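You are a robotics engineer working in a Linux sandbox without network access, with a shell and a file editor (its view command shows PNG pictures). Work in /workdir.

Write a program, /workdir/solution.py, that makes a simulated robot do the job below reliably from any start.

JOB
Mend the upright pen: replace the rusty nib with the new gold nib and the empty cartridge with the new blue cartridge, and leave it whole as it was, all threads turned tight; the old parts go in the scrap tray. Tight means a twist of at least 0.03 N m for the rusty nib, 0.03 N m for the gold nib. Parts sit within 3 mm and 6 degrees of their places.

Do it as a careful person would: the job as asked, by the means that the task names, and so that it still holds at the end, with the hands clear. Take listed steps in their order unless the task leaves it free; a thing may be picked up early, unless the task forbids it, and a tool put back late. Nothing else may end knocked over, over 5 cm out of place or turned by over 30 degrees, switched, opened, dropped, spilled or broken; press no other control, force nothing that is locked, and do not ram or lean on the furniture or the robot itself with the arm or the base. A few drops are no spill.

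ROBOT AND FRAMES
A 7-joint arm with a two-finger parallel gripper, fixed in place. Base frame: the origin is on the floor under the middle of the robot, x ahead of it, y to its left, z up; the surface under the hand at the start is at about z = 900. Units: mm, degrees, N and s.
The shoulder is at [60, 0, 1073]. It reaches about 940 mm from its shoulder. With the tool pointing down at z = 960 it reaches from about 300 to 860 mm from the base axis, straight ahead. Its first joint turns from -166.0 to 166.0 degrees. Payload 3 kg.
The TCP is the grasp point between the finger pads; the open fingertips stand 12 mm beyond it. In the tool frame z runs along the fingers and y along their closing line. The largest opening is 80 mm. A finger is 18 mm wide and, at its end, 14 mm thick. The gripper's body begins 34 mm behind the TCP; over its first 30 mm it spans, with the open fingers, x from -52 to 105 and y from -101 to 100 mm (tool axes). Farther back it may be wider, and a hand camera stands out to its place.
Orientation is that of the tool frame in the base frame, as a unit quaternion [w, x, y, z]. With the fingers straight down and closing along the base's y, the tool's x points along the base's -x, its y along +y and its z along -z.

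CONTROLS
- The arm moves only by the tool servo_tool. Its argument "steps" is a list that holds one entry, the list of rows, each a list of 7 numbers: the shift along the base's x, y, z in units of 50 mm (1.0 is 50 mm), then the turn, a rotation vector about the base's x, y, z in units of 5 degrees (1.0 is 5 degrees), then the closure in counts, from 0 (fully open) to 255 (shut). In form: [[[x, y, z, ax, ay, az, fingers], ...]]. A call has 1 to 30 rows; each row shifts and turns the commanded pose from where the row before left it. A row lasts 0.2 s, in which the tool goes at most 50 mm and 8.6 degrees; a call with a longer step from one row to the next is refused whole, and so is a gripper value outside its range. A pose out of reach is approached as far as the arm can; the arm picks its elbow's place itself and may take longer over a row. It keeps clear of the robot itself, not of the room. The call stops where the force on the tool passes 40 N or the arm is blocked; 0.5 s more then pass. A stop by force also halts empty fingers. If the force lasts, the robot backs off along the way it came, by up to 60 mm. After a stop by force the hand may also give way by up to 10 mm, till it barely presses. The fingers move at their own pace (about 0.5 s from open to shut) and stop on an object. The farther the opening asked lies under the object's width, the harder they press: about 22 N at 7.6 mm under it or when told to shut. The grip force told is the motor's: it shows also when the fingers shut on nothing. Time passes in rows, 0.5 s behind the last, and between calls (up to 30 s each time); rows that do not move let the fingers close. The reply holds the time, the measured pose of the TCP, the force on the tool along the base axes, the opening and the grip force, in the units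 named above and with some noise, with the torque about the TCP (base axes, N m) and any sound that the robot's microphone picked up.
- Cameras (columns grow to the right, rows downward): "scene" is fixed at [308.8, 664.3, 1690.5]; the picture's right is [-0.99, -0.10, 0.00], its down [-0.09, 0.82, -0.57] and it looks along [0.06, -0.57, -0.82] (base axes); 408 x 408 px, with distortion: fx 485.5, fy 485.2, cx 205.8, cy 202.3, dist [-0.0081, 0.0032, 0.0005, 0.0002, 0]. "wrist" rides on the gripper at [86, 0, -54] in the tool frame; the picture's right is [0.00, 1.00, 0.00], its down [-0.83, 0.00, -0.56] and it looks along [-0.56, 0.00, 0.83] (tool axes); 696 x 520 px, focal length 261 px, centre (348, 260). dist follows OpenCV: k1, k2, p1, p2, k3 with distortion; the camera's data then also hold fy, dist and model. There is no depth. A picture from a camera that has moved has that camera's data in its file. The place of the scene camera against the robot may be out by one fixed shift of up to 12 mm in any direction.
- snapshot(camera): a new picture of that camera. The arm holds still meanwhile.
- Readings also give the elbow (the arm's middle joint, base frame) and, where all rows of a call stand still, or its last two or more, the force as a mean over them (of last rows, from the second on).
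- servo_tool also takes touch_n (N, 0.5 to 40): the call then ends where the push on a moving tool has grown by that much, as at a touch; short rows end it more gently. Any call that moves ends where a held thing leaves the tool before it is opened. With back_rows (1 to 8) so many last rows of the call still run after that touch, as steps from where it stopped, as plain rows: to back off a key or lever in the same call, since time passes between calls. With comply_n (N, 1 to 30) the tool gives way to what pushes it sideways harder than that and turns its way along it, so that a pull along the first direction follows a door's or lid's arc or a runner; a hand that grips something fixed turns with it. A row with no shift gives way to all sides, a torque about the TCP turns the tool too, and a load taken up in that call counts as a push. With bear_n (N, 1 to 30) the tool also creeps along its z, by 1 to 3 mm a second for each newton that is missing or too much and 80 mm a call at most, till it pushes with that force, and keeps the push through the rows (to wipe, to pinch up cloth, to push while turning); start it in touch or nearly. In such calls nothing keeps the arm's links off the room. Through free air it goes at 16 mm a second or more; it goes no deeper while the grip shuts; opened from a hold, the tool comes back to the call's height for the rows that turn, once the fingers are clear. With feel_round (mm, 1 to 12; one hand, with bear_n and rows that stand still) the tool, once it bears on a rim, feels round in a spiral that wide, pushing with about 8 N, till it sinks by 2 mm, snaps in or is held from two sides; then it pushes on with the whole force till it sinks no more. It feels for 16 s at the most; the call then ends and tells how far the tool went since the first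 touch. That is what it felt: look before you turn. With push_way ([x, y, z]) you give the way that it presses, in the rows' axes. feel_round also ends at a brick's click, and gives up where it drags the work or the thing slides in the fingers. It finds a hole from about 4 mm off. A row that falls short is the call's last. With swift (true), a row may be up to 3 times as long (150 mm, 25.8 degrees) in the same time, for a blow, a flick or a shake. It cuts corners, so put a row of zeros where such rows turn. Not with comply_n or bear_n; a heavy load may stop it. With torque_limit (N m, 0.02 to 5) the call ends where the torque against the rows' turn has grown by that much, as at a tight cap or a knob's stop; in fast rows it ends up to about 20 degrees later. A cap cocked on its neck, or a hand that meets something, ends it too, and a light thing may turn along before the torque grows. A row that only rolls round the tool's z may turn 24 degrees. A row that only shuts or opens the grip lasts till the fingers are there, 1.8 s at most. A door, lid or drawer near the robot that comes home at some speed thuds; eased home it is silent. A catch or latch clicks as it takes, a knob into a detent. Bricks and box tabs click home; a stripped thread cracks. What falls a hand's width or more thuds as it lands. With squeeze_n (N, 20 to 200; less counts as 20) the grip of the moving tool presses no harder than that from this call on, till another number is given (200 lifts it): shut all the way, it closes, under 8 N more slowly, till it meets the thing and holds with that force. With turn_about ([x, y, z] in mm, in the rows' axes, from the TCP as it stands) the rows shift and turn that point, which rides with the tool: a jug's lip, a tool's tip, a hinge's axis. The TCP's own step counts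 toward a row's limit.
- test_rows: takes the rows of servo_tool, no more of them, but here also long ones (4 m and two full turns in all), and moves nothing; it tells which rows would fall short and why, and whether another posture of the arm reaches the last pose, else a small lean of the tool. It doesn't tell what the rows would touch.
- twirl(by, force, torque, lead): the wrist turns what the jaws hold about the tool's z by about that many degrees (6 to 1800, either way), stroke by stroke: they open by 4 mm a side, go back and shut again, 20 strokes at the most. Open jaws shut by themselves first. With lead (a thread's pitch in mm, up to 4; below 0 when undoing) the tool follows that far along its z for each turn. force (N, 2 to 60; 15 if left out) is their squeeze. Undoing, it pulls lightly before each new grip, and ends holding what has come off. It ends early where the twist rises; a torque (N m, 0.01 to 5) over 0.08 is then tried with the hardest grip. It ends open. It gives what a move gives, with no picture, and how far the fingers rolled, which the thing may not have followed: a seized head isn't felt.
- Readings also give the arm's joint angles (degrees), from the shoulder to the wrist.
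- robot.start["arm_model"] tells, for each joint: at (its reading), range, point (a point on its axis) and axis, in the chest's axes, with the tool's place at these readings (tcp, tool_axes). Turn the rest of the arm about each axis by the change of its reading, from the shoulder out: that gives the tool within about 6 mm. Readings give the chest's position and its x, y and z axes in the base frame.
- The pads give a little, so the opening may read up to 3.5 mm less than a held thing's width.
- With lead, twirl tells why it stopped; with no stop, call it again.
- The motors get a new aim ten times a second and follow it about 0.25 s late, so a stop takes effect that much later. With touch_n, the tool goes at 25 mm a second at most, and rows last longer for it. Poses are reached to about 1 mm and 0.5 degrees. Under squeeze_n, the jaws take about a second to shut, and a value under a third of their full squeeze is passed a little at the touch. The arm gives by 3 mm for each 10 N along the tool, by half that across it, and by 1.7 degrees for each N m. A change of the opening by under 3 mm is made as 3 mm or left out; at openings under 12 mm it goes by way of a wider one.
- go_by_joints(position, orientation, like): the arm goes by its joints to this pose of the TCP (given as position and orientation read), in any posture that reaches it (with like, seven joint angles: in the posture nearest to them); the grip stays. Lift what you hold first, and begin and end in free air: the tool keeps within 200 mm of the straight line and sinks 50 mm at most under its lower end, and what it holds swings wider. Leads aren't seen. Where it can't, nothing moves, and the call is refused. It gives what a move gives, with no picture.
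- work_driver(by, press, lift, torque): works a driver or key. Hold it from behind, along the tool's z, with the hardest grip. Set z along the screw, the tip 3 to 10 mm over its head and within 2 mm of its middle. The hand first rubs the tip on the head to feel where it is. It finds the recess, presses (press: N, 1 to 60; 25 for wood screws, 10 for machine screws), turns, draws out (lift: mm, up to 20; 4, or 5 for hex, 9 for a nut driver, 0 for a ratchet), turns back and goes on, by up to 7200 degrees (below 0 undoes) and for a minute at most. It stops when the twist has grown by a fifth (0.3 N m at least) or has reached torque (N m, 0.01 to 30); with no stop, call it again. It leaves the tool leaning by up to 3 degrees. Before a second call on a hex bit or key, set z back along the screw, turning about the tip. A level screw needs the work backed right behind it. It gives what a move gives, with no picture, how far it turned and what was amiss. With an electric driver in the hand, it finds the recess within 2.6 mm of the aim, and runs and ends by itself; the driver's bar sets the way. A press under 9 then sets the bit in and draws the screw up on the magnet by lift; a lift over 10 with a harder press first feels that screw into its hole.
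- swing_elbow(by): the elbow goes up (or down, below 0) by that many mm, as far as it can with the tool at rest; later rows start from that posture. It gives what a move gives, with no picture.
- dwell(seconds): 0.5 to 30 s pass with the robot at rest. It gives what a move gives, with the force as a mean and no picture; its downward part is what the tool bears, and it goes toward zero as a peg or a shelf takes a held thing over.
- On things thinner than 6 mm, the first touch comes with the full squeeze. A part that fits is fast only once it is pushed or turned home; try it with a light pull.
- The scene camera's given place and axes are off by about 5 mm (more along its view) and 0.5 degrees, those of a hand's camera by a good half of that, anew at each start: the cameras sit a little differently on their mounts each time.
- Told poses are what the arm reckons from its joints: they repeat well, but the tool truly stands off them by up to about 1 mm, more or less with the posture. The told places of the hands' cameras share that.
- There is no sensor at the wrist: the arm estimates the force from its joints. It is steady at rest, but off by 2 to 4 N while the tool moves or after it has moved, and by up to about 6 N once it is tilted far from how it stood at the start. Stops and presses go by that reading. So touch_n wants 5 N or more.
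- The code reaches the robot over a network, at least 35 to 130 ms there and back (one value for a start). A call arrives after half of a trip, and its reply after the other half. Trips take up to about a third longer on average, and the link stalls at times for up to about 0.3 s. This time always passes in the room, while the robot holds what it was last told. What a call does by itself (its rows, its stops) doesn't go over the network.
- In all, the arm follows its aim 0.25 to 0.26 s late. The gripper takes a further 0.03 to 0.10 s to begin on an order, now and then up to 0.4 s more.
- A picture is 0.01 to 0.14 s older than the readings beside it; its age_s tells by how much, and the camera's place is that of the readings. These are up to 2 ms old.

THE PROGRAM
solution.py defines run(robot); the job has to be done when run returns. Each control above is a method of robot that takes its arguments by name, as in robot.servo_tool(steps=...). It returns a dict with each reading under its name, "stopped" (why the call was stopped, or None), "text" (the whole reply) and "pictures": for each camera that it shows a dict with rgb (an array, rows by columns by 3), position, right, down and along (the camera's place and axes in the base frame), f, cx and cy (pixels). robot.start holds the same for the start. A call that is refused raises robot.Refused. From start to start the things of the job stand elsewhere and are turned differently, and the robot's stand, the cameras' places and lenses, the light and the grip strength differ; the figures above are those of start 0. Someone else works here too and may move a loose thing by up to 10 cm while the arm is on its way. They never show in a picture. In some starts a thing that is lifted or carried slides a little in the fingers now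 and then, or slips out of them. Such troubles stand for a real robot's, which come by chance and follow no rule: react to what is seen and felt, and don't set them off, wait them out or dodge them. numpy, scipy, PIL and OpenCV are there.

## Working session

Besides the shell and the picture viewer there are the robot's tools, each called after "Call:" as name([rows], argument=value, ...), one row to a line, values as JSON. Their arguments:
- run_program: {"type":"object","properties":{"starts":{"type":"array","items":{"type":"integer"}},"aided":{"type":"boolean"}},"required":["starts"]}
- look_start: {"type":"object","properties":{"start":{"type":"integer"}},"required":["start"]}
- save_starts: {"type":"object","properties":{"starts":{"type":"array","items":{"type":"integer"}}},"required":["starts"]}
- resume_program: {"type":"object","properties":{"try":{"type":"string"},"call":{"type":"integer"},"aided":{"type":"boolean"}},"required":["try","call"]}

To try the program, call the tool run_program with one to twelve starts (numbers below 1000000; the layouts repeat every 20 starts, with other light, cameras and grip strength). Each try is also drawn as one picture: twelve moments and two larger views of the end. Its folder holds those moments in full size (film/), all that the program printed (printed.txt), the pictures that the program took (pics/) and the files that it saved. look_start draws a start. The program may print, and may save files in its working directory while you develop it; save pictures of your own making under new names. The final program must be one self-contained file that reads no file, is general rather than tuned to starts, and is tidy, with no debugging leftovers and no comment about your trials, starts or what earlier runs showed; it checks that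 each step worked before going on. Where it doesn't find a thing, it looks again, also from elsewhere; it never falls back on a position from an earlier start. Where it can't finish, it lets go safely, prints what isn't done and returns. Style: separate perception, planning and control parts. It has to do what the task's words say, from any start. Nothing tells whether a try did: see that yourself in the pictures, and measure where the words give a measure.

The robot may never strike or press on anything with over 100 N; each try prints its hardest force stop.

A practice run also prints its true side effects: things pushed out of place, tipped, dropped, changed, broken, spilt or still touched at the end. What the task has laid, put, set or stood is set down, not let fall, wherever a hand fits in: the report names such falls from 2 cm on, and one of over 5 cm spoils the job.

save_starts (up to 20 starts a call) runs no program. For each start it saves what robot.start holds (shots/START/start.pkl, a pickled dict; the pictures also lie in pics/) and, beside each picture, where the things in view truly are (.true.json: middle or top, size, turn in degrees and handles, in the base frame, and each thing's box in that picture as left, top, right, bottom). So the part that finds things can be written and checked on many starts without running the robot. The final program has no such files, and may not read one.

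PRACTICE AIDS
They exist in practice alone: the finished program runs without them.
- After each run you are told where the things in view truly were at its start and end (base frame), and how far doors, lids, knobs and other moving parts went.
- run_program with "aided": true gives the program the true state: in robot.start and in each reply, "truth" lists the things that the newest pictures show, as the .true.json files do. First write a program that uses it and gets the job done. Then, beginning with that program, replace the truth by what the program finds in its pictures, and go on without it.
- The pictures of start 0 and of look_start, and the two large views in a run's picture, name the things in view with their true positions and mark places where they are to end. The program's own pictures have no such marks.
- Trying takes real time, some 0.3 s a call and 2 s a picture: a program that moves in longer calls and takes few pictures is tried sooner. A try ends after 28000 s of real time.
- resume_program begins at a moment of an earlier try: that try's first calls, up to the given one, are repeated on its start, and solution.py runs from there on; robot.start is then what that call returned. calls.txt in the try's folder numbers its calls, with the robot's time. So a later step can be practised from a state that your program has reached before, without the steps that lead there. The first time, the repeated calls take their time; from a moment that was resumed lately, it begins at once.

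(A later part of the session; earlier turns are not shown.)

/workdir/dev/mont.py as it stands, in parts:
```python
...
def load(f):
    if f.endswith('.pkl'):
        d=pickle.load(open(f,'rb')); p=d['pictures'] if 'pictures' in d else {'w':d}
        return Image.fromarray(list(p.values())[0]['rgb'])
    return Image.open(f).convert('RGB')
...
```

View /tmp/m.png

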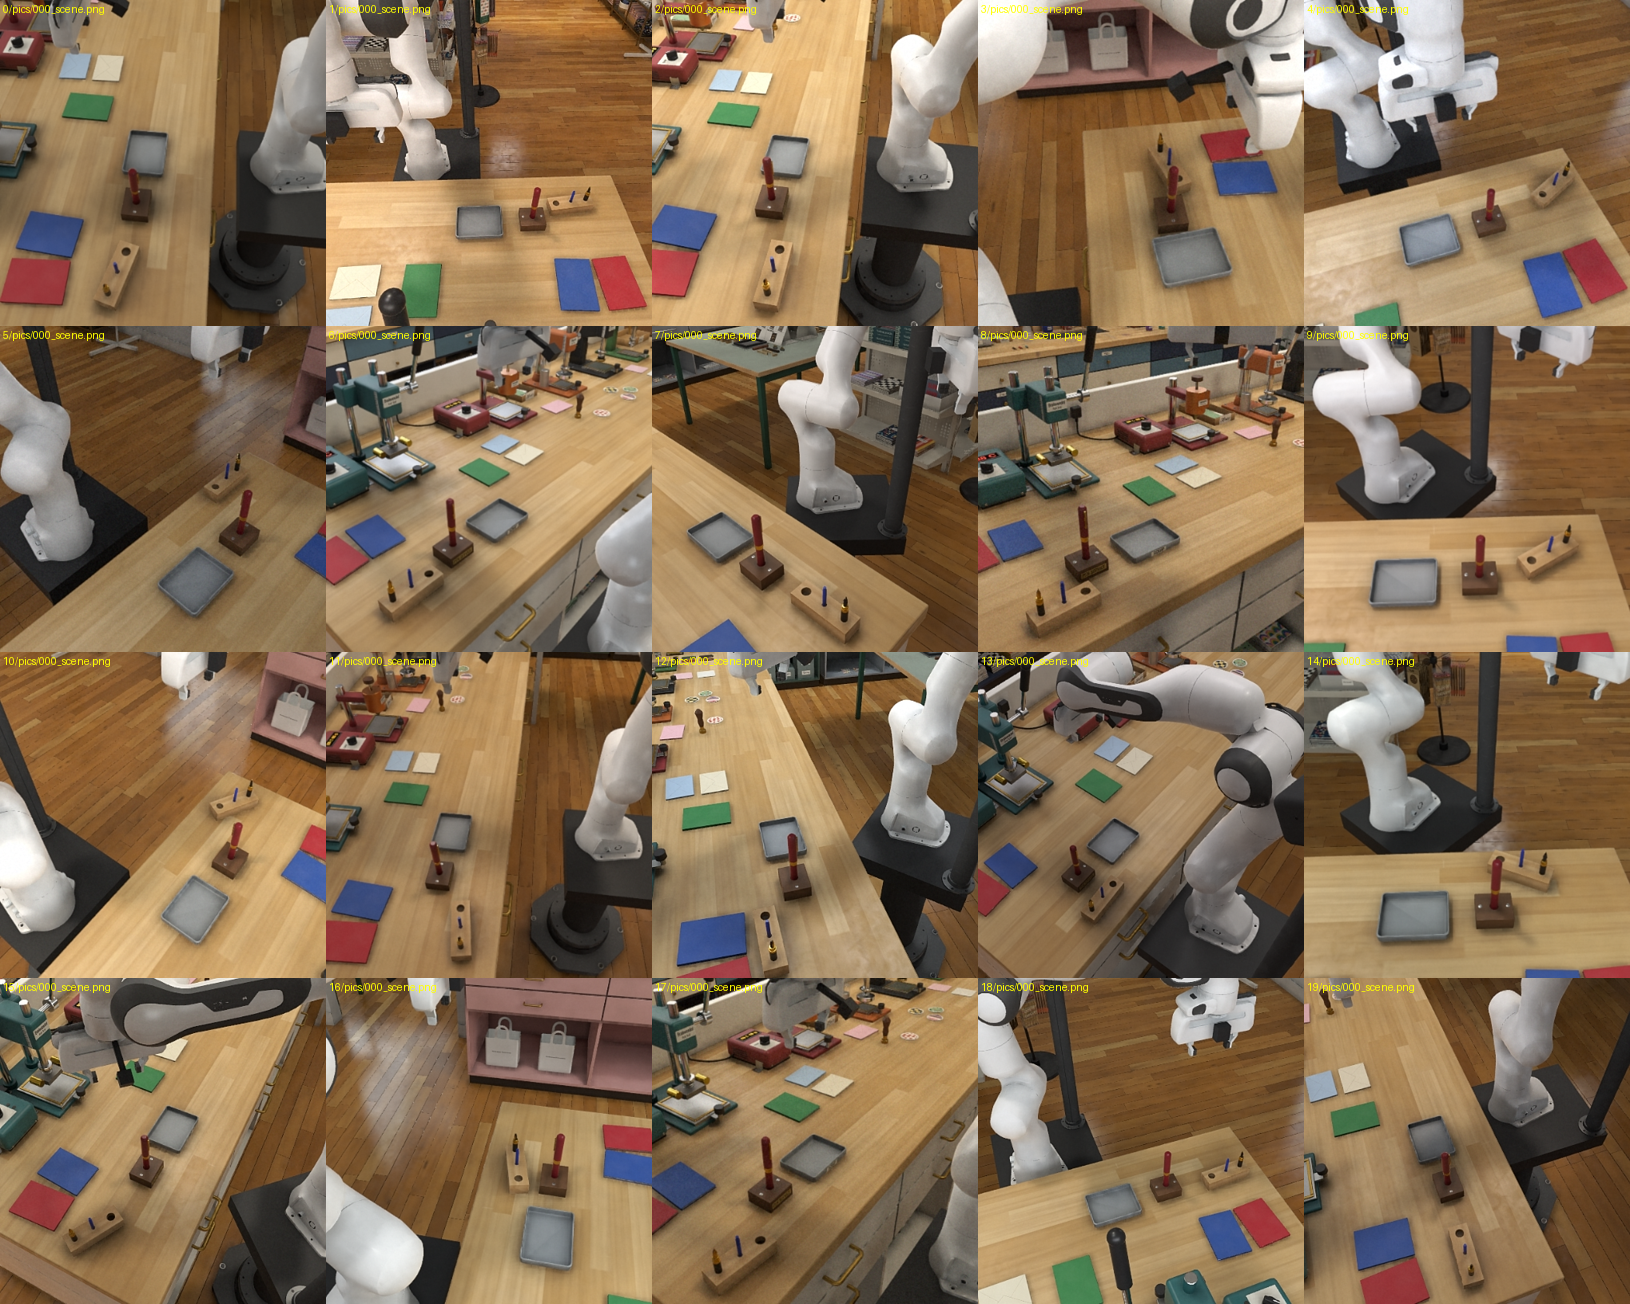

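View /tmp/m2.png

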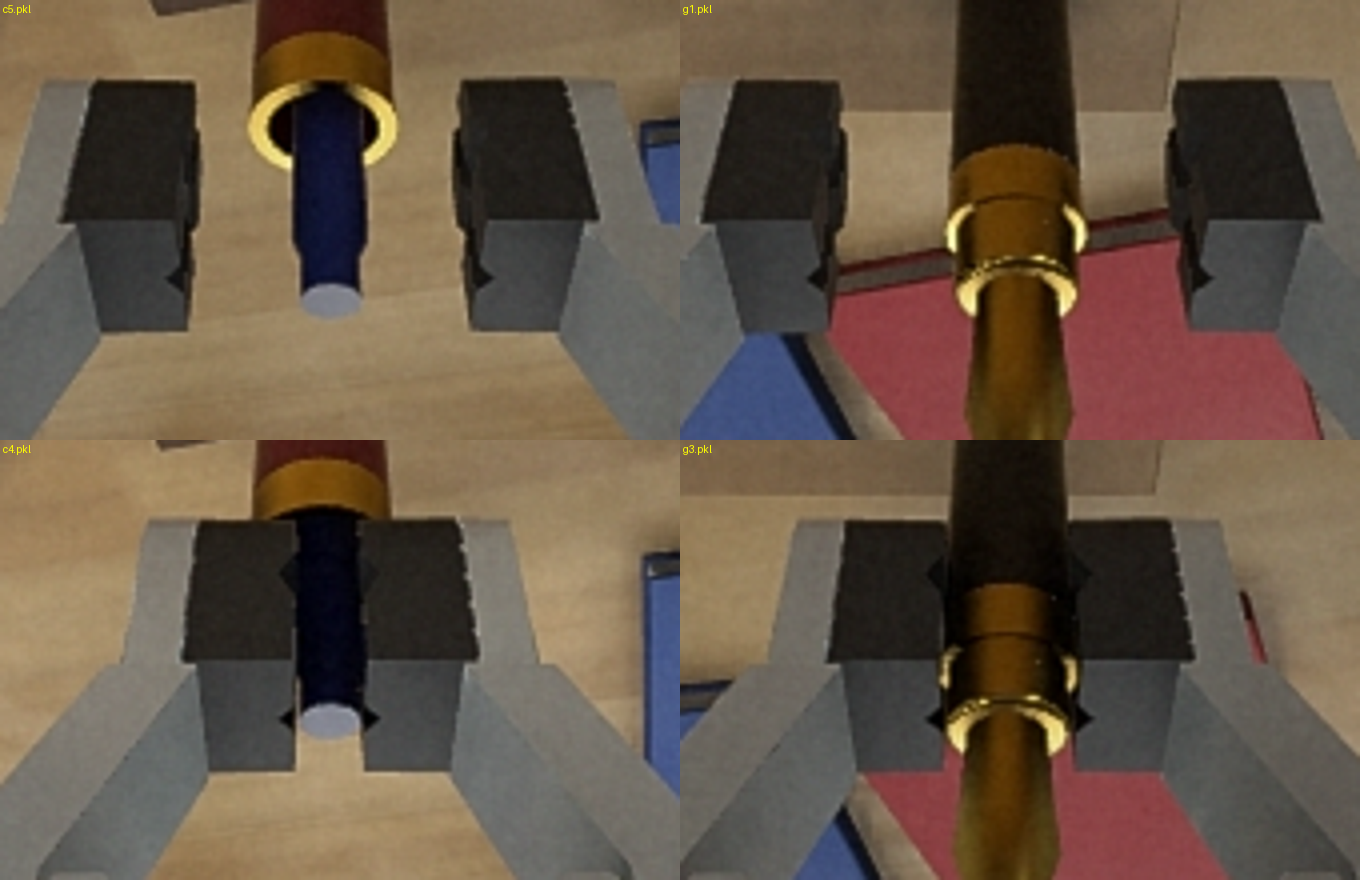

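```bash
cd /workdir; cat > dev/lay.py <<'EOF'
import json, pickle, numpy as np
def truth(s):
    T={}
    for c in ('scene','wrist'):
        d=json.load(open(f'/workdir/shots/{s}/pics/000_{c}.true.json'))
        for t in d['things']:
            if 'centre' in t: T.setdefault(t['name'],t)
    return T
if __name__=='__main__':
  for s in range(20):
    T=truth(s)
    st=pickle.load(open(f'shots/{s}/start.pkl','rb'))
    f=lambda n: ([int(v) for v in T[n]['centre'][:2]], T[n].get('yaw')) if n in T else None
    pen=np.array(T['pen cap']['centre'][:2])
    d=lambda n: int(np.linalg.norm(np.array(T[n]['centre'][:2])-pen)) if n in T else -1
    print(s,'cap',f('pen cap'),'blue',f('blue cartridge'),d('blue cartridge'),'dnib',d('gold nib'),'tray',f('scrap tray'),d('scrap tray'),'tcp',[int(v) for v in st['position']], 'q', [int(v) for v in st['joint angles']])
EOF
python dev/lay.py; python - <<'EOF'
import pickle, numpy as np
for s in (0,1,5,9,13):
    st=pickle.load(open(f'/workdir/shots/{s}/start.pkl','rb'))
    w=st['pictures']['wrist']; print({k:(np.round(v,4).tolist() if k!='rgb' and not isinstance(v,str) else '') for k,v in w.items()})
print(st['arm_model'])
EOF
```

```text
0 cap ([419, 260], -90.0) blue ([434, 422], -104.0) 162 dnib 207 tray ([420, 110], -90.0) 150 tcp [559, 13, 1184] q [0, -11, 1, 114, 0, 76, 1]
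1 cap ([419, 360], -90.0) blue ([373, 480], -84.0) 128 dnib 172 tray ([420, 210], -90.0) 150 tcp [440, -22, 1257] q [0, -30, -1, 121, -1, 89, -2]
2 cap ([369, 310], -90.0) blue ([327, 478], -92.0) 173 dnib 216 tray ([370, 160], -90.0) 150 tcp [377, 137, 1247] q [16, -37, 4, 127, 2, 89, 20]
3 cap ([369, 260], -90.0) blue ([387, 383], -74.0) 124 dnib 166 tray ([392, 163], -175.0) 99 tcp [446, 192, 1217] q [23, -23, 2, 121, 1, 82, 25]
4 cap ([519, 260], -90.0) blue ([477, 454], -65.0) 198 dnib 242 tray ([520, 110], -90.0) 150 tcp [438, 184, 1213] q [22, -25, 2, 123, 1, 81, 24]
5 cap ([469, 210], -90.0) blue ([341, 334], -90.0) 178 dnib 211 tray ([470, 60], -90.0) 150 tcp [334, 298, 1246] q [42, -27, 3, 120, 1, 87, 45]
6 cap ([419, 160], -90.0) blue ([393, 298], -90.0) 140 dnib 184 tray ([420, 10], -90.0) 150 tcp [459, -83, 1243] q [-8, -26, -2, 120, -1, 86, -10]
7 cap ([183, 480], -45.0) blue ([60, 584], -43.0) 161 dnib 206 tray None -1 tcp [-173, 371, 1238] q [52, -39, 48, 114, 28, 93, 96]
8 cap ([183, 551], -45.0) blue ([56, 557], -43.0) 127 dnib 164 tray ([290, 445], -45.0) 150 tcp [380, 316, 1291] q [40, -17, 3, 105, 1, 92, 43]
9 cap ([183, 480], -45.0) blue ([43, 549], -16.0) 156 dnib 200 tray None -1 tcp [-135, 348, 1208] q [51, -49, 45, 124, 33, 93, 87]
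10 cap ([419, 310], -90.0) blue ([337, 473], -119.0) 182 dnib 211 tray None -1 tcp [215, 436, 1247] q [67, -16, 2, 110, 0, 86, 69]
11 cap ([519, 310], -90.0) blue ([439, 445], -79.0) 156 dnib 199 tray ([520, 160], -90.0) 150 tcp [535, -69, 1255] q [-5, -13, -2, 106, 0, 87, -7]
12 cap ([148, 515], -45.0) blue ([113, 657], -44.0) 146 dnib 185 tray ([255, 410], -45.0) 149 tcp [320, 322, 1261] q [45, -25, 3, 116, 1, 88, 49]
13 cap ([369, 210], -90.0) blue ([271, 224], -87.0) 98 dnib 116 tray ([370, 60], -90.0) 150 tcp [518, -35, 1196] q [-2, -18, -1, 119, 0, 78, -4]
14 cap ([218, 515], -45.0) blue ([106, 493], -72.0) 114 dnib 128 tray None -1 tcp [-102, 431, 1230] q [84, -19, 22, 114, 7, 84, 104]
15 cap ([218, 445], -45.0) blue ([105, 603], -73.0) 194 dnib 237 tray ([325, 339], -45.0) 150 tcp [296, 474, 1187] q [62, -6, 1, 108, 0, 77, 63]
16 cap ([369, 310], -90.0) blue ([281, 330], -77.0) 90 dnib 117 tray None -1 tcp [85, 449, 1239] q [66, -20, 16, 114, 5, 85, 81]
17 cap ([419, 210], -90.0) blue ([350, 369], -98.0) 173 dnib 213 tray ([420, 60], -90.0) 150 tcp [439, 54, 1203] q [2, -32, 4, 130, 2, 81, 5]
18 cap ([369, 310], -90.0) blue ([383, 484], -86.0) 174 dnib 219 tray None -1 tcp [253, 460, 1257] q [64, -10, 2, 102, 0, 87, 66]
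19 cap ([369, 310], -90.0) blue ([387, 485], -93.0) 175 dnib 220 tray ([370, 160], -90.0) 150 tcp [475, 2, 1287] q [0, -23, 0, 111, 0, 92, 0]
{'position': [472.7, 14.2, 1238.6], 'right': [-0.0008, 1.0, 0.0039], 'down': [0.8264, -0.0016, 0.563], 'along': [0.563, 0.0037, -0.8264], 'f': 260.7, 'cx': 348.0, 'cy': 260.0, 'age_s': 0.024, 'rgb': ''}
{'position': [353.8, -22.2, 1312.0], 'right': [-0.0006, 1.0, 0.0002], 'down': [0.8268, 0.0004, 0.5626], 'along': [0.5626, 0.0005, -0.8268], 'f': 260.7, 'cx': 348.0, 'cy': 260.0, 'age_s': 0.041, 'rgb': ''}
{'position': [248.3, 299.1, 1301.0], 'right': [-0.005, 1.0, -0.0001], 'down': [0.8258, 0.0041, 0.5639], 'along': [0.5639, 0.0028, -0.8258], 'f': 260.7, 'cx': 348.0, 'cy': 260.0, 'age_s': 0.023, 'rgb': ''}
{'position': [-221.0, 347.8, 1262.7], 'right': [0.0023, 1.0, -0.0006], 'down': [0.8264, -0.0015, 0.563], 'along': [0.563, -0.0017, -0.8264], 'f': 260.7, 'cx': 348.0, 'cy': 260.0, 'age_s': 0.02, 'rgb': ''}
{'position': [432.7, -36.2, 1250.6], 'right': [-0.0016, 1.0, 0.0001], 'down': [0.8275, 0.0012, 0.5615], 'along': [0.5615, 0.0009, -0.8275], 'f': 260.7, 'cx': 348.0, 'cy': 260.0, 'age_s': 0.029, 'rgb': ''}
{'at': [-2.62, -18.3, -1.6, 119.71, -0.51, 78.7, -4.02], 'range': [[-164.0, 164.0], [-99.0, 99.0], [-164.0, 164.0], [6.0, 174.0], [-164.0, 164.0], [-33.0, 179.0], [-209.0, 119.0]], 'point': [[60.0, 0.0, 0.0], [60.0, 0.0, 0.0], [-39.1, 4.5, 300.0], [39.0, -1.3, 325.9], [430.7, -29.8, 330.8], [430.7, -29.8, 330.8], [518.3, -36.0, 223.6]], 'axis': [[0.0, 0.0, 1.0], [0.0457, 0.999, 0.0], [-0.3136, 0.0144, 0.9494], [0.0723, 0.9973, 0.0088], [0.9778, -0.0691, -0.198], [0.0705, 0.9975, 0.0001], [-0.002, 0.0002, -1.0]], 'slides': [False, False, False, False, False, False, False], 'tcp': [518.1, -35.9, 123.6], 'tool_axes': [[-1.0, 0.0004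, 0.002], [0.0004, 1.0, 0.0002], [-0.002, 0.0002, -1.0]]}
```

```bash
mkdir -p /workdir/src; cd /workdir; cat > src/a_head.py <<'EOF'
"""Mend the upright pen: new cartridge and gold nib in, the old ones into the scrap tray.

Units are mm, degrees, N and N m. Positions are in the robot's base frame unless a name says "tool".
The barrel stands loosely in its stand, so whenever a part has to be pulled or turned against it,
the hand leans the pen until the barrel binds in the stand's bore.
"""
from dataclasses import dataclass

import cv2
import numpy as np
from scipy.optimize import least_squares
from scipy.spatial.transform import Rotation

UP = np.array([0.0, 0.0, 1.0])


class Trouble(Exception):
    """A step of the job could not be done."""


# ---------------------------------------------------------------------------------------------
# Geometry
# ---------------------------------------------------------------------------------------------

def turn(vector):
    """Rotation matrix of a rotation vector in degrees."""
    return Rotation.from_rotvec(np.asarray(vector, float), degrees=True).as_matrix()


def turn_between(first, second):
    """Rotation vector in degrees, about the base axes, that takes one orientation to another."""
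    return Rotation.from_matrix(second @ first.T).as_rotvec(degrees=True)


def heading(angle):
    """Level unit vector at this angle from the base's x."""
    return np.array([np.cos(np.radians(angle)), np.sin(np.radians(angle)), 0.0])


def bearing(vector):
    """Angle of a vector's level part from the base's x."""
    return float(np.degrees(np.arctan2(vector[1], vector[0])))


def wrapped(angle, period=360.0):
    return (angle + period / 2) % period - period / 2


def at_height(point, z):
    return np.array([point[0], point[1], z], float)


def hand_frame(yaw, pitch=0.0):
    """Tool axes with the fingers down, pitched about the closing line so that the camera rises."""
    return turn(UP * yaw) @ turn([0, pitch, 0]) @ np.diag([-1.0, 1.0, -1.0])

EOF
cat > src/d_arm.py <<'EOF'

# ---------------------------------------------------------------------------------------------
# Control: the arm
# ---------------------------------------------------------------------------------------------

class Arm:
    """Turns poses into servo rows and keeps track of the commanded pose, which rows build on."""

    ROW_MM, ROW_DEG, MAX_ROWS = 50.0, 5.0, 30

    def __init__(self, robot):
        self.robot = robot
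        self.closure = 0
        self.heard = ""
        self.take(robot.start)
        self.aim_here()

    def take(self, reply):
        self.reply = reply
        self.pos = np.array(reply["position"], float)
        w, x, y, z = reply["orientation"]
        self.rot = Rotation.from_quat([x, y, z, w]).as_matrix()
        self.force = np.array(reply.get("mean force", reply["wrist_force"]), float)
        self.width = reply["width"]
        self.heard += " ".join(line for line in reply["text"].splitlines() if line.startswith("heard"))

    def aim_here(self):
        self.aim_pos, self.aim_rot = self.pos.copy(), self.rot.copy()

    @property
    def yaw(self):
        """The hand's turn about the vertical, counted through the whole range of the last joint."""
        rough = bearing(self.pos) - self.reply["joint angles"][6]
        return rough + wrapped(bearing(self.aim_rot[:, 1]) - 90 - rough)

    def follow(self, poses, rest=0, **options):
        """One row for each pose, then rows at rest. Tells whether nothing stopped the arm."""
        rows = []
        for pos, rot in poses:
            shift, twist = (pos - self.aim_pos) / self.ROW_MM, turn_between(self.aim_rot, rot) / self.ROW_DEG
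            rows.append([*map(float, shift), *map(float, twist), self.closure])
            self.aim_pos, self.aim_rot = np.array(pos, float), rot
        rows += [[0.0] * 6 + [self.closure]] * rest
        for first in range(0, len(rows), self.MAX_ROWS):
            self.take(self.robot.servo_tool(steps=[rows[first:first + self.MAX_ROWS]], **options))
            if self.reply["stopped"]:
                self.aim_here()
                return False
        return True

    def line(self, pos=None, rot=None, step=25.0, start=None):
        """Poses along a straight line from the commanded pose (or from start)."""
        pos0, rot0 = start or (self.aim_pos, self.aim_rot)
        shift = np.zeros(3) if pos is None else pos - pos0
        twist = np.zeros(3) if rot is None else turn_between(rot0, rot)
        count = int(np.ceil(max(np.linalg.norm(shift) / step, np.linalg.norm(twist) / 8, 1e-6)))
        return [(pos0 + shift * k / count, turn(twist * k / count) @ rot0) for k in range(1, count + 1)]

    def move(self, pos=None, rot=None, step=25.0, rest=0, **options):
        return self.follow(self.line(pos, rot, step), rest, **options)

    def shift(self, by, step=25.0, rest=0, **options):
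        return self.move(self.aim_pos + by, None, step, rest, **options)

    def roll(self, angle, advance=0.0, step=8.0, rest=0):
        """Turn about the tool's own axis (anticlockwise from above) while backing along it."""
        pos, rot, axis = self.aim_pos, self.aim_rot, -self.aim_rot[:, 2]
        count = max(1, int(np.ceil(abs(angle) / step)))
        return self.follow([(pos + axis * advance * k / count, turn(axis * angle * k / count) @ rot)
                            for k in range(1, count + 1)], rest)

    def travel(self, pos, yaw, height):
        """Rise to this height, swing round the robot's base to above pos, and sink to it."""
        height = max(height, pos[2])
        yaw0 = self.yaw
        poses = self.line(at_height(self.aim_pos, max(height, self.aim_pos[2])))
        poses += self.line(None, hand_frame(yaw0), start=poses[-1])
        start = poses[-1][0]
        radius0, radius1 = np.linalg.norm(start[:2]), np.linalg.norm(pos[:2])
        angle0, angle1 = bearing(start), bearing(pos)
        length = np.linalg.norm([np.radians(angle1 - angle0) * max(radius0, radius1), radius1 - radius0,
                                 height - start[2]])
        count = int(np.ceil(max(length / 30, abs(yaw - yaw0) / 8, 1)))
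        for k in np.arange(1, count + 1) / count:
            place = heading(angle0 + (angle1 - angle0) * k) * (radius0 + (radius1 - radius0) * k)
            poses.append((at_height(place, start[2] + (height - start[2]) * k), hand_frame(yaw0 + (yaw - yaw0) * k)))
        poses += self.line(pos, start=poses[-1])
        if not self.follow(poses, rest=1) or np.linalg.norm(self.pos - pos) > 12:
            raise Trouble("the arm could not get to where it has to work")

    def settle(self, pos, rot, tip=0.0, within=0.35):
        """In free air, creep until the point this far along the fingers is where that pose puts it."""
        goal = pos + rot[:, 2] * tip
        for _ in range(6):
            miss = goal - (self.pos + self.rot[:, 2] * tip)
            twist = turn_between(self.rot, rot)
            if np.linalg.norm(miss[:2]) < within and abs(miss[2]) < 1 and np.linalg.norm(twist) < 0.7:
                break
            twist = twist * (np.linalg.norm(twist) > 0.45)
            swing = np.cross(np.radians(twist), self.rot[:, 2] * tip)
            self.move(self.aim_pos + 0.8 * (miss - swing), turn(twist) @ self.aim_rot, rest=1)
        self.aim_pos, self.aim_rot = self.pos + miss, self.rot.copy()

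    def open(self, width):
        self.closure = int(round(255 * (1 - width / 80)))
        self.follow([], rest=2)

    def shut(self):
        self.closure = 255
        self.follow([], rest=4)
EOF
cat > dev/collect.py <<'EOF'

import pickle
def run(robot):
    arm = Arm(robot); shots = []
    def snap(name):
        r = robot.snapshot(camera='wrist')
        shots.append(dict(name=name, pic=r['pictures']['wrist'], pos=arm.pos, rot=arm.rot, width=arm.width, truth=r['truth'], q=arm.reply['joint angles']))
    def find(name):
        for tr in [s['truth'] for s in shots[::-1]] + [robot.start['truth']]:
            for t in tr:
                if t['name'] == name and 'centre' in t: return t
    pen = np.array(find('pen cap')['centre'], float); phi = bearing(pen)
    arm.travel(at_height(pen, 1190), phi + 10, 1190); snap('high0')
    pen = np.array(find('pen barrel')['centre'], float)
    for k, y in enumerate((-80, 10, 100, 190)):
        arm.travel(at_height(pen, 1090), phi + y, 1090); snap('pen%d' % k)
    arm.travel(at_height(pen, 1190), phi + 190, 1190); snap('high1')
    arm.travel(at_height(pen, 1090), phi + 55, 1090)
    arm.open(33); snap('w33')
    arm.shut(); snap('w0')
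    arm.settle(at_height(pen, 1075), hand_frame(phi + 55))
    arm.move(at_height(pen, 1058), step=1.5, touch_n=5)
    print('touch', arm.pos, arm.force, arm.reply['stopped'])
    shots.append(dict(name='touch', pos=arm.pos, rot=arm.rot, force=arm.force))
    arm.shift(UP * 25); arm.open(33)
    blk = find('blue cartridge'); b = np.array(blk['centre'], float); y0 = blk['yaw'] + 90
    y0 = bearing(b) + 10 + wrapped(y0 - bearing(b) - 10, 180)
    for k, y in enumerate((-35, 35)):
        arm.travel(at_height(b, 1050), max(y0 + y, bearing(b) - 100), 1090); snap('blk%d' % k)
    blk = find('blue cartridge'); print('block moved', np.array(blk['centre']) - b)
    tr = np.array(find('scrap tray')['centre'], float)
    arm.travel(at_height(tr, 1090), bearing(tr), 1090); snap('tray')
    print('tray moved', np.array(find('scrap tray')['centre']) - tr)
    pickle.dump(dict(start=robot.start, shots=shots), open('data.pkl', 'wb'))
EOF
cat src/a_head.py src/d_arm.py dev/collect.py > solution.py
```

```text
(no output)
```

Call:
run_program(starts=[0,7], aided=true)

```text
start 0: the program crashed; ended at 36 s after 22 calls; force stops 0; side effects: none; picture: runs/023_start0/film.png
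truly, at the start (base frame, mm): blue cartridge middle [434.0, 422.0, 941.0], turned -104.0 degrees; gold nib middle [445.0, 466.0, 957.0], turned -104.0 degrees; pen cap middle [419.0, 260.0, 1017.0], turned -90.0 degrees; scrap tray top [420.0, 110.0, 904.0], turned -90.0 degrees; hot foil press lever middle [793.0, 23.0, 1222.0], turned to -0.0 degrees (shut 0.0, open 65.0); blank jotter middle [600.0, -35.0, 903.0], turned -91.0 degrees; hot foil press ram middle [805.0, 130.0, 1086.0], slid to -0.0 (shut 0.0, open 36.0); scrap tray middle [420.0, 110.0, 909.0], turned -90.0 degrees; hot foil press die middle [805.0, 130.0, 969.0], slid to -0.0 (shut 0.0, open 18.0); padded envelope middle [575.0, -195.0, 903.0], turned -88.0 degrees; padded envelope middle [675.0, -195.0, 903.0], turned -87.0 degrees; hot foil press table middle [798.0, 130.0, 921.0], slid to 0.0 (shut 0.0, open 130.0); pen barrel middle [420.0, 260.0, 943.0], turned -90.0 degrees; wax melter power switch middle [833.0, -197.0, 976.0], turned to -45.0 degrees (shut -45.0, open 45.0); blank jotter middle [600.0, 345.0, 903.0], turned -94.0 degrees; hot foil press power switch middle [820.0, 320.0, 986.0], turned to -45.0 degrees (shut -45.0, open 45.0)
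truly, at the end (base frame, mm): blue cartridge middle [434.0, 422.0, 941.0], turned -104.0 degrees; gold nib middle [445.0, 466.0, 957.0], turned -104.0 degrees; pen cap middle [419.0, 260.0, 1017.0], turned -90.0 degrees; pen barrel middle [420.0, 260.0, 943.0], turned -90.0 degrees; scrap tray middle [420.0, 110.0, 909.0], turned -90.0 degrees; spares block middle [434.0, 422.0, 915.0], turned -104.0 degrees; blank jotter middle [600.0, 345.0, 903.0], turned -94.0 degrees; blank jotter middle [600.0, 450.0, 903.0], turned -87.0 degrees; maker bench drawer one middle [447.0, 235.0, 750.0], slid to 0.0 (shut 0.0, open 331.0); blank jotter middle [600.0, -35.0, 903.0], turned -91.0 degrees; hot foil press die middle [805.0, 130.0, 969.0], slid to -0.0 (shut 0.0, open 18.0); hot foil press table middle [798.0, 130.0, 921.0], slid to 0.0 (shut 0.0, open 130.0)
truly, parts that move: hot foil press lever turns from 0 (shut) to 65 (open) degrees: -0 at the start, -0 to -0 on the way, -0 at the end; hot foil press ram slides from 0 (shut) to 36 (open) mm: -0 at the start, -0 to -0 on the way, -0 at the end; hot foil press die slides from 0 (shut) to 18 (open) mm: -0 at the start, -0 to -0 on the way, -0 at the end; hot foil press table slides from 0 (shut) to 130 (open) mm: 0 at the start, 0 to 0 on the way, 0 at the end; wax melter power switch turns from -45 (shut) to 45 (open) degrees: -45 at the start, -45 to -45 on the way, -45 at the end; hot foil press power switch turns from -45 (shut) to 45 (open) degrees: -45 at the start, -45 to -45 on the way, -45 at the end; maker bench drawer one slides from 0 (shut) to 331 (open) mm: 0 at the start, 0 to 0 on the way, 0 at the end
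touch [ 420.5  260.6 1066.5] [-0.3 -0.7  0.9] stopped in row 9: the force on the tool changed by as much as was asked; the commanded pose now lies on the row's line, as far along as the tool got
Traceback (most recent call last):
  File "solution.py", line 192, in run
    blk = find('blue cartridge'); b = np.array(blk['centre'], float); y0 = blk['yaw'] + 90
  File "solution.py", line 175, in find
    for tr in [s['truth'] for s in shots[::-1]] + [robot.start['truth']]:
               ~^^^^^^^^^
KeyError: 'truth'

start 7: the program crashed; ended at 4 s after 1 calls; force stops 0; side effects: none; picture: runs/023_start7/film.png
truly, at the start (base frame, mm): blue cartridge middle [60.0, 584.0, 941.0], turned -43.0 degrees; gold nib middle [27.0, 615.0, 957.0], turned -43.0 degrees; pen cap middle [183.0, 480.0, 1017.0], turned -45.0 degrees; scrap tray top [290.0, 375.0, 904.0], turned -45.0 degrees
truly, at the end (base frame, mm): blue cartridge middle [60.0, 584.0, 941.0], turned -43.0 degrees; gold nib middle [27.0, 615.0, 957.0], turned -43.0 degrees; pen cap middle [183.0, 480.0, 1017.0], turned -45.0 degrees; scrap tray top [290.0, 375.0, 904.0], turned -45.0 degrees; spares block middle [60.0, 584.0, 915.0], turned -43.0 degrees; pen barrel middle [184.0, 481.0, 943.0], turned -45.0 degrees
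Traceback (most recent call last):
  File "solution.py", line 179, in run
    arm.travel(at_height(pen, 1190), phi + 10, 1190); snap('high0')
    ~~~~~~~~~~^^^^^^^^^^^^^^^^^^^^^^^^^^^^^^^^^^^^^^
  File "solution.py", line 145, in travel
    raise Trouble("the arm could not get to where it has to work")
<run_path>.Trouble: the arm could not get to where it has to work
```

```bash
ls /workdir/runs | tail -3
```

```text
022_start0
023_start0
023_start7
```

```bash
cd /workdir; sed -i "s/shots.append(dict(name='touch', /shots.append(dict(truth=[], name='touch', /" dev/collect.py; cat >> dev/collect.py <<'EOF'
_run = run
def run(robot):
    f = robot.servo_tool
    class R:
        def __getattr__(s, k): return getattr(robot, k)
        def servo_tool(s, **kw):
            r = f(**kw)
            if r['stopped']: print(len(kw['steps'][0]), r['text'])
            return r
    R.Refused = robot.Refused
    _run(R())
EOF
cat src/a_head.py src/d_arm.py dev/collect.py > solution.py
```

```text
(no output)
```

Call:
run_program(starts=[7], aided=true)

```text
start 7: the program crashed; ended at 4 s after 1 calls; force stops 0; side effects: none; picture: runs/024_start7/film.png
truly, at the start (base frame, mm): blue cartridge middle [60.0, 584.0, 941.0], turned -43.0 degrees; gold nib middle [27.0, 615.0, 957.0], turned -43.0 degrees; pen cap middle [183.0, 480.0, 1017.0], turned -45.0 degrees; scrap tray top [290.0, 375.0, 904.0], turned -45.0 degrees
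truly, at the end (base frame, mm): blue cartridge middle [60.0, 584.0, 941.0], turned -43.0 degrees; gold nib middle [27.0, 615.0, 957.0], turned -43.0 degrees; pen cap middle [183.0, 480.0, 1017.0], turned -45.0 degrees; scrap tray top [290.0, 375.0, 904.0], turned -45.0 degrees; spares block middle [60.0, 584.0, 915.0], turned -43.0 degrees; pen barrel middle [184.0, 481.0, 943.0], turned -45.0 degrees
Traceback (most recent call last):
  File "solution.py", line 211, in run
    _run(R())
    ~~~~^^^^^
  File "solution.py", line 179, in run
    arm.travel(at_height(pen, 1190), phi + 10, 1190); snap('high0')
    ~~~~~~~~~~^^^^^^^^^^^^^^^^^^^^^^^^^^^^^^^^^^^^^^
  File "solution.py", line 145, in travel
    raise Trouble("the arm could not get to where it has to work")
<run_path>.Trouble: the arm could not get to where it has to work
```

```bash
cd /workdir; sed -i "s/if r\['stopped'\]: print(len/if True: print(len/" dev/collect.py; cat src/a_head.py src/d_arm.py dev/collect.py > solution.py
```

```text
(no output)
```

Call:
run_program(starts=[7], aided=true)

```text
start 7: the program crashed; ended at 4 s after 1 calls; force stops 0; side effects: none; picture: runs/025_start7/film.png
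truly, at the start (base frame, mm): blue cartridge middle [60.0, 584.0, 941.0], turned -43.0 degrees; gold nib middle [27.0, 615.0, 957.0], turned -43.0 degrees; pen cap middle [183.0, 480.0, 1017.0], turned -45.0 degrees; scrap tray top [290.0, 375.0, 904.0], turned -45.0 degrees
truly, at the end (base frame, mm): blue cartridge middle [60.0, 584.0, 941.0], turned -43.0 degrees; gold nib middle [27.0, 615.0, 957.0], turned -43.0 degrees; pen cap middle [183.0, 480.0, 1017.0], turned -45.0 degrees; scrap tray top [290.0, 375.0, 904.0], turned -45.0 degrees; spares block middle [60.0, 584.0, 915.0], turned -43.0 degrees; pen barrel middle [184.0, 481.0, 943.0], turned -45.0 degrees
19 t: 3.6
position: [-75.2, 437.7, 1222.8]
orientation: [0.0, -0.228, 0.974, 0.0]
wrist_force: [-0.1, -1.5, 1.5]
wrist_torque: [0.1, 0.03, -0.02]
width: 80.0
grip_force: 0.1
joint angles: [-5.5, -81.6, 47.3, 108.8, 64.1, 126.1, 27.5]
elbow: [-237.0, 88.9, 1174.0]
out of reach, approached as far as the arm can: row 8 (row 8: the arm would meet the robot's body; short by 25.0 mm and 5.0 degrees)
joints allow a turn about the tool's z of: [10.0, 0.0]
chest position: [0.0, 0.0, 1072.9]
chest axes: [[1.0, -0.0001, 0.0], [0.0001, 1.0, 0.0], [0.0, 0.0, 1.0]]
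Traceback (most recent call last):
  File "solution.py", line 211, in run
    _run(R())
    ~~~~^^^^^
  File "solution.py", line 179, in run
    arm.travel(at_height(pen, 1190), phi + 10, 1190); snap('high0')
    ~~~~~~~~~~^^^^^^^^^^^^^^^^^^^^^^^^^^^^^^^^^^^^^^
  File "solution.py", line 145, in travel
    raise Trouble("the arm could not get to where it has to work")
<run_path>.Trouble: the arm could not get to where it has to work
```

```bash
cd /workdir; python - <<'EOF'
import re
s=open('src/d_arm.py').read()
s=s.replace('''        self.heard = ""
        self.take(robot.start)
''','''        self.heard = ""
        self.shoulder = np.add(robot.start["chest position"], robot.start["arm_model"]["point"][0])
        self.take(robot.start)
''')
s=s.replace('''        rough = bearing(self.pos) - self.reply["joint angles"][6]
''','''        rough = self.side(self.pos) - self.reply["joint angles"][6]
''')
s=s.replace('''    @property
    def yaw(self):''','''    def side(self, point):
        """Direction in which a point lies from the shoulder."""
        return bearing(point - self.shoulder)

    @property
    def yaw(self):''')
s=s.replace('''            if self.reply["stopped"]:
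''','''            if self.reply["stopped"] or "out of reach" in self.reply["text"]:
''')
old=s[s.index('    def travel('):s.index('    def settle(')]
new='''    def unfold(self, pos, yaw):
        """Go by the joints to a pose high over the bench, with the elbow upright."""
        x, y, z, w = Rotation.from_matrix(hand_frame(yaw)).as_quat()
        like = [self.side(pos), -10.0, 0.0, 115.0, 0.0, 77.0, self.side(pos) - yaw]
        self.take(self.robot.go_by_joints(position=[*map(float, pos)], orientation=[*map(float, (w, x, y, z))],
                                          like=[*map(float, like)]))
        self.aim_here()

    def travel(self, pos, yaw, height):
        """Rise to this height, cross to above pos while turning to this yaw, and sink to pos."""
        height = max(height, pos[2])
        yaw0 = self.yaw
        poses = self.line(at_height(self.aim_pos, max(height, self.aim_pos[2])))
        poses += self.line(None, hand_frame(yaw0), start=poses[-1])
        start, way = poses[-1][0], at_height(pos, height) - poses[-1][0]
        count = int(np.ceil(max(np.linalg.norm(way) / 30, abs(yaw - yaw0) / 8, 1)))
        poses += [(start + way * k, hand_frame(yaw0 + (yaw - yaw0) * k)) for k in np.arange(1, count + 1) / count]
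        poses += self.line(pos, start=poses[-1])
        if not self.follow(poses, rest=1):
            raise Trouble("the arm could not get to where it has to work")

'''
s=s.replace(old,new)
open('src/d_arm.py','w').write(s)
s=open('dev/collect.py').read()
s=s.replace("phi = bearing(pen)\n    arm.travel(at_height(pen, 1190), phi + 10, 1190)","phi = arm.side(pen)\n    arm.unfold(at_height(pen, 1200), phi + 10)")
s=s.replace("bearing(b)","arm.side(b)").replace("bearing(tr)","arm.side(tr)")
s=s.replace("if True: print(len","if 'out of' in r['text']: print(len")
s=s.replace("    pickle.dump(","    print([[int(s['q'][i]) for i in (0,2,6)] for s in shots if 'q' in s])\n    pickle.dump(")
open('dev/collect.py','w').write(s)
EOF
cat src/a_head.py src/d_arm.py dev/collect.py > solution.py
```

```text
(no output)
```

Call:
run_program(starts=[0,7], aided=true)

```text
start 0: the program ran to its end; ended at 48 s after 29 calls; force stops 0; side effects: none; picture: runs/026_start0/film.png
truly, at the start (base frame, mm): blue cartridge middle [434.0, 422.0, 941.0], turned -104.0 degrees; gold nib middle [445.0, 466.0, 957.0], turned -104.0 degrees; pen cap middle [419.0, 260.0, 1017.0], turned -90.0 degrees; scrap tray top [420.0, 110.0, 904.0], turned -90.0 degrees; hot foil press lever middle [793.0, 23.0, 1222.0], turned to -0.0 degrees (shut 0.0, open 65.0); blank jotter middle [600.0, -35.0, 903.0], turned -91.0 degrees; hot foil press ram middle [805.0, 130.0, 1086.0], slid to -0.0 (shut 0.0, open 36.0); scrap tray middle [420.0, 110.0, 909.0], turned -90.0 degrees; hot foil press die middle [805.0, 130.0, 969.0], slid to -0.0 (shut 0.0, open 18.0); padded envelope middle [575.0, -195.0, 903.0], turned -88.0 degrees; padded envelope middle [675.0, -195.0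, 903.0], turned -87.0 degrees; hot foil press table middle [798.0, 130.0, 921.0], slid to 0.0 (shut 0.0, open 130.0); pen barrel middle [420.0, 260.0, 943.0], turned -90.0 degrees; wax melter power switch middle [833.0, -197.0, 976.0], turned to -45.0 degrees (shut -45.0, open 45.0); blank jotter middle [600.0, 345.0, 903.0], turned -94.0 degrees; hot foil press power switch middle [820.0, 320.0, 986.0], turned to -45.0 degrees (shut -45.0, open 45.0)
truly, at the end (base frame, mm): blue cartridge middle [434.0, 422.0, 941.0], turned -104.0 degrees; gold nib middle [445.0, 466.0, 957.0], turned -104.0 degrees; pen cap middle [419.0, 260.0, 1017.0], turned -90.0 degrees; scrap tray top [420.0, 110.0, 904.0], turned -90.0 degrees; scrap tray middle [420.0, 110.0, 909.0], turned -90.0 degrees; pen barrel middle [420.0, 260.0, 943.0], turned -90.0 degrees; blank jotter middle [600.0, -35.0, 903.0], turned -91.0 degrees; blank jotter middle [600.0, 345.0, 903.0], turned -94.0 degrees; spares block middle [434.0, 422.0, 915.0], turned -104.0 degrees; maker bench drawer one middle [447.0, 235.0, 750.0], slid to 0.0 (shut 0.0, open 331.0); hot foil press ram middle [805.0, 130.0, 1086.0], slid to -0.0 (shut 0.0, open 36.0); padded envelope middle [575.0, -195.0, 903.0], turned -88.0 degrees; hot foil press die middle [805.0, 130.0, 969.0], slid to -0.0 (shut 0.0, open 18.0); hot foil press table middle [798.0, 130.0, 921.0], slid to 0.0 (shut 0.0, open 130.0); blank jotter middle [600.0, 450.0, 903.0], turned -87.0 degrees; padded envelope middle [675.0, -195.0, 903.0], turned -87.0 degrees
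truly, parts that move: hot foil press lever turns from 0 (shut) to 65 (open) degrees: -0 at the start, -0 to -0 on the way, -0 at the end; hot foil press ram slides from 0 (shut) to 36 (open) mm: -0 at the start, -0 to -0 on the way, -0 at the end; hot foil press die slides from 0 (shut) to 18 (open) mm: -0 at the start, -0 to -0 on the way, -0 at the end; hot foil press table slides from 0 (shut) to 130 (open) mm: 0 at the start, 0 to 0 on the way, 0 at the end; wax melter power switch turns from -45 (shut) to 45 (open) degrees: -45 at the start, -45 to -45 on the way, -45 at the end; hot foil press power switch turns from -45 (shut) to 45 (open) degrees: -45 at the start, -45 to -45 on the way, -45 at the end; maker bench drawer one slides from 0 (shut) to 331 (open) mm: 0 at the start, 0 to 0 on the way, 0 at the end
touch [ 420.2  260.5 1066.7] [0.5 0.4 0.4] stopped in row 9: the force on the tool changed by as much as was asked; the commanded pose now lies on the row's line, as far along as the tool got
block moved [0. 0. 0.]
tray moved [0. 0. 0.]
[[34, 1, -10], [20, 13, 75], [32, 3, -11], [45, -9, -97], [57, -20, -184], [59, -19, -183], [37, -1, -54], [37, -1, -54], [32, 16, 98], [30, 17, 28], [19, -2, 1]]

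start 7: the program crashed; ended at 0 s after 1 calls; force stops 0; side effects: none; picture: runs/026_start7/film.png
truly, at the start (base frame, mm): blue cartridge middle [60.0, 584.0, 941.0], turned -43.0 degrees; gold nib middle [27.0, 615.0, 957.0], turned -43.0 degrees; pen cap middle [183.0, 480.0, 1017.0], turned -45.0 degrees; scrap tray top [290.0, 375.0, 904.0], turned -45.0 degrees
truly, at the end (base frame, mm): blue cartridge middle [60.0, 584.0, 941.0], turned -43.0 degrees; gold nib middle [27.0, 615.0, 957.0], turned -43.0 degrees; pen cap middle [183.0, 480.0, 1017.0], turned -45.0 degrees; scrap tray top [290.0, 375.0, 904.0], turned -45.0 degrees
Traceback (most recent call last):
  File "solution.py", line 219, in run
    _run(R())
    ~~~~^^^^^
  File "solution.py", line 186, in run
    arm.unfold(at_height(pen, 1200), phi + 10); snap('high0')
    ~~~~~~~~~~^^^^^^^^^^^^^^^^^^^^^^^^^^^^^^^^
  File "solution.py", line 137, in unfold
    self.take(self.robot.go_by_joints(position=[*map(float, pos)], orientation=[*map(float, (w, x, y, z))],
              ~~~~~~~~~~~~~~~~~~~~~~~^^^^^^^^^^^^^^^^^^^^^^^^^^^^^^^^^^^^^^^^^^^^^^^^^^^^^^^^^^^^^^^^^^^^^^
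Refused: it found no way there; nothing moved
```

```bash
cd /workdir; cat src/a_head.py src/d_arm.py > solution.py; cat >> solution.py <<'EOF'

def run(robot):
    arm = Arm(robot)
    pen = np.array([t for t in robot.start['truth'] if t['name']=='pen cap'][0]['centre'], float); phi = arm.side(pen)
    def rows_to(pos, yaw):
        return [[*((pos-arm.pos)/50), 0, 0, (yaw-arm.yaw)/5, 0]]
    for yaw in (0, phi):
        r = robot.test_rows(steps=[[list(map(float,x)) for x in rows_to(at_height(pen,1200), yaw)]])
        print(yaw, {k:v for k,v in r.items()})
    for z, yaw in ((1200,0),(1250,0),(1200,phi-40),(1250,phi),(1200,phi-90)):
        try:
            arm.unfold(at_height(pen, z), yaw); print('ok', z, yaw, arm.reply['joint angles'], arm.reply['t']); break
        except robot.Refused as e: print(z, yaw, e)
    else:
        print(arm.move(at_height(pen,1200)), arm.reply['text'])
        arm.unfold(at_height(pen, 1200), phi); print('ok', arm.reply['joint angles'], arm.reply['t'])
EOF
```

```text
(no output)
```

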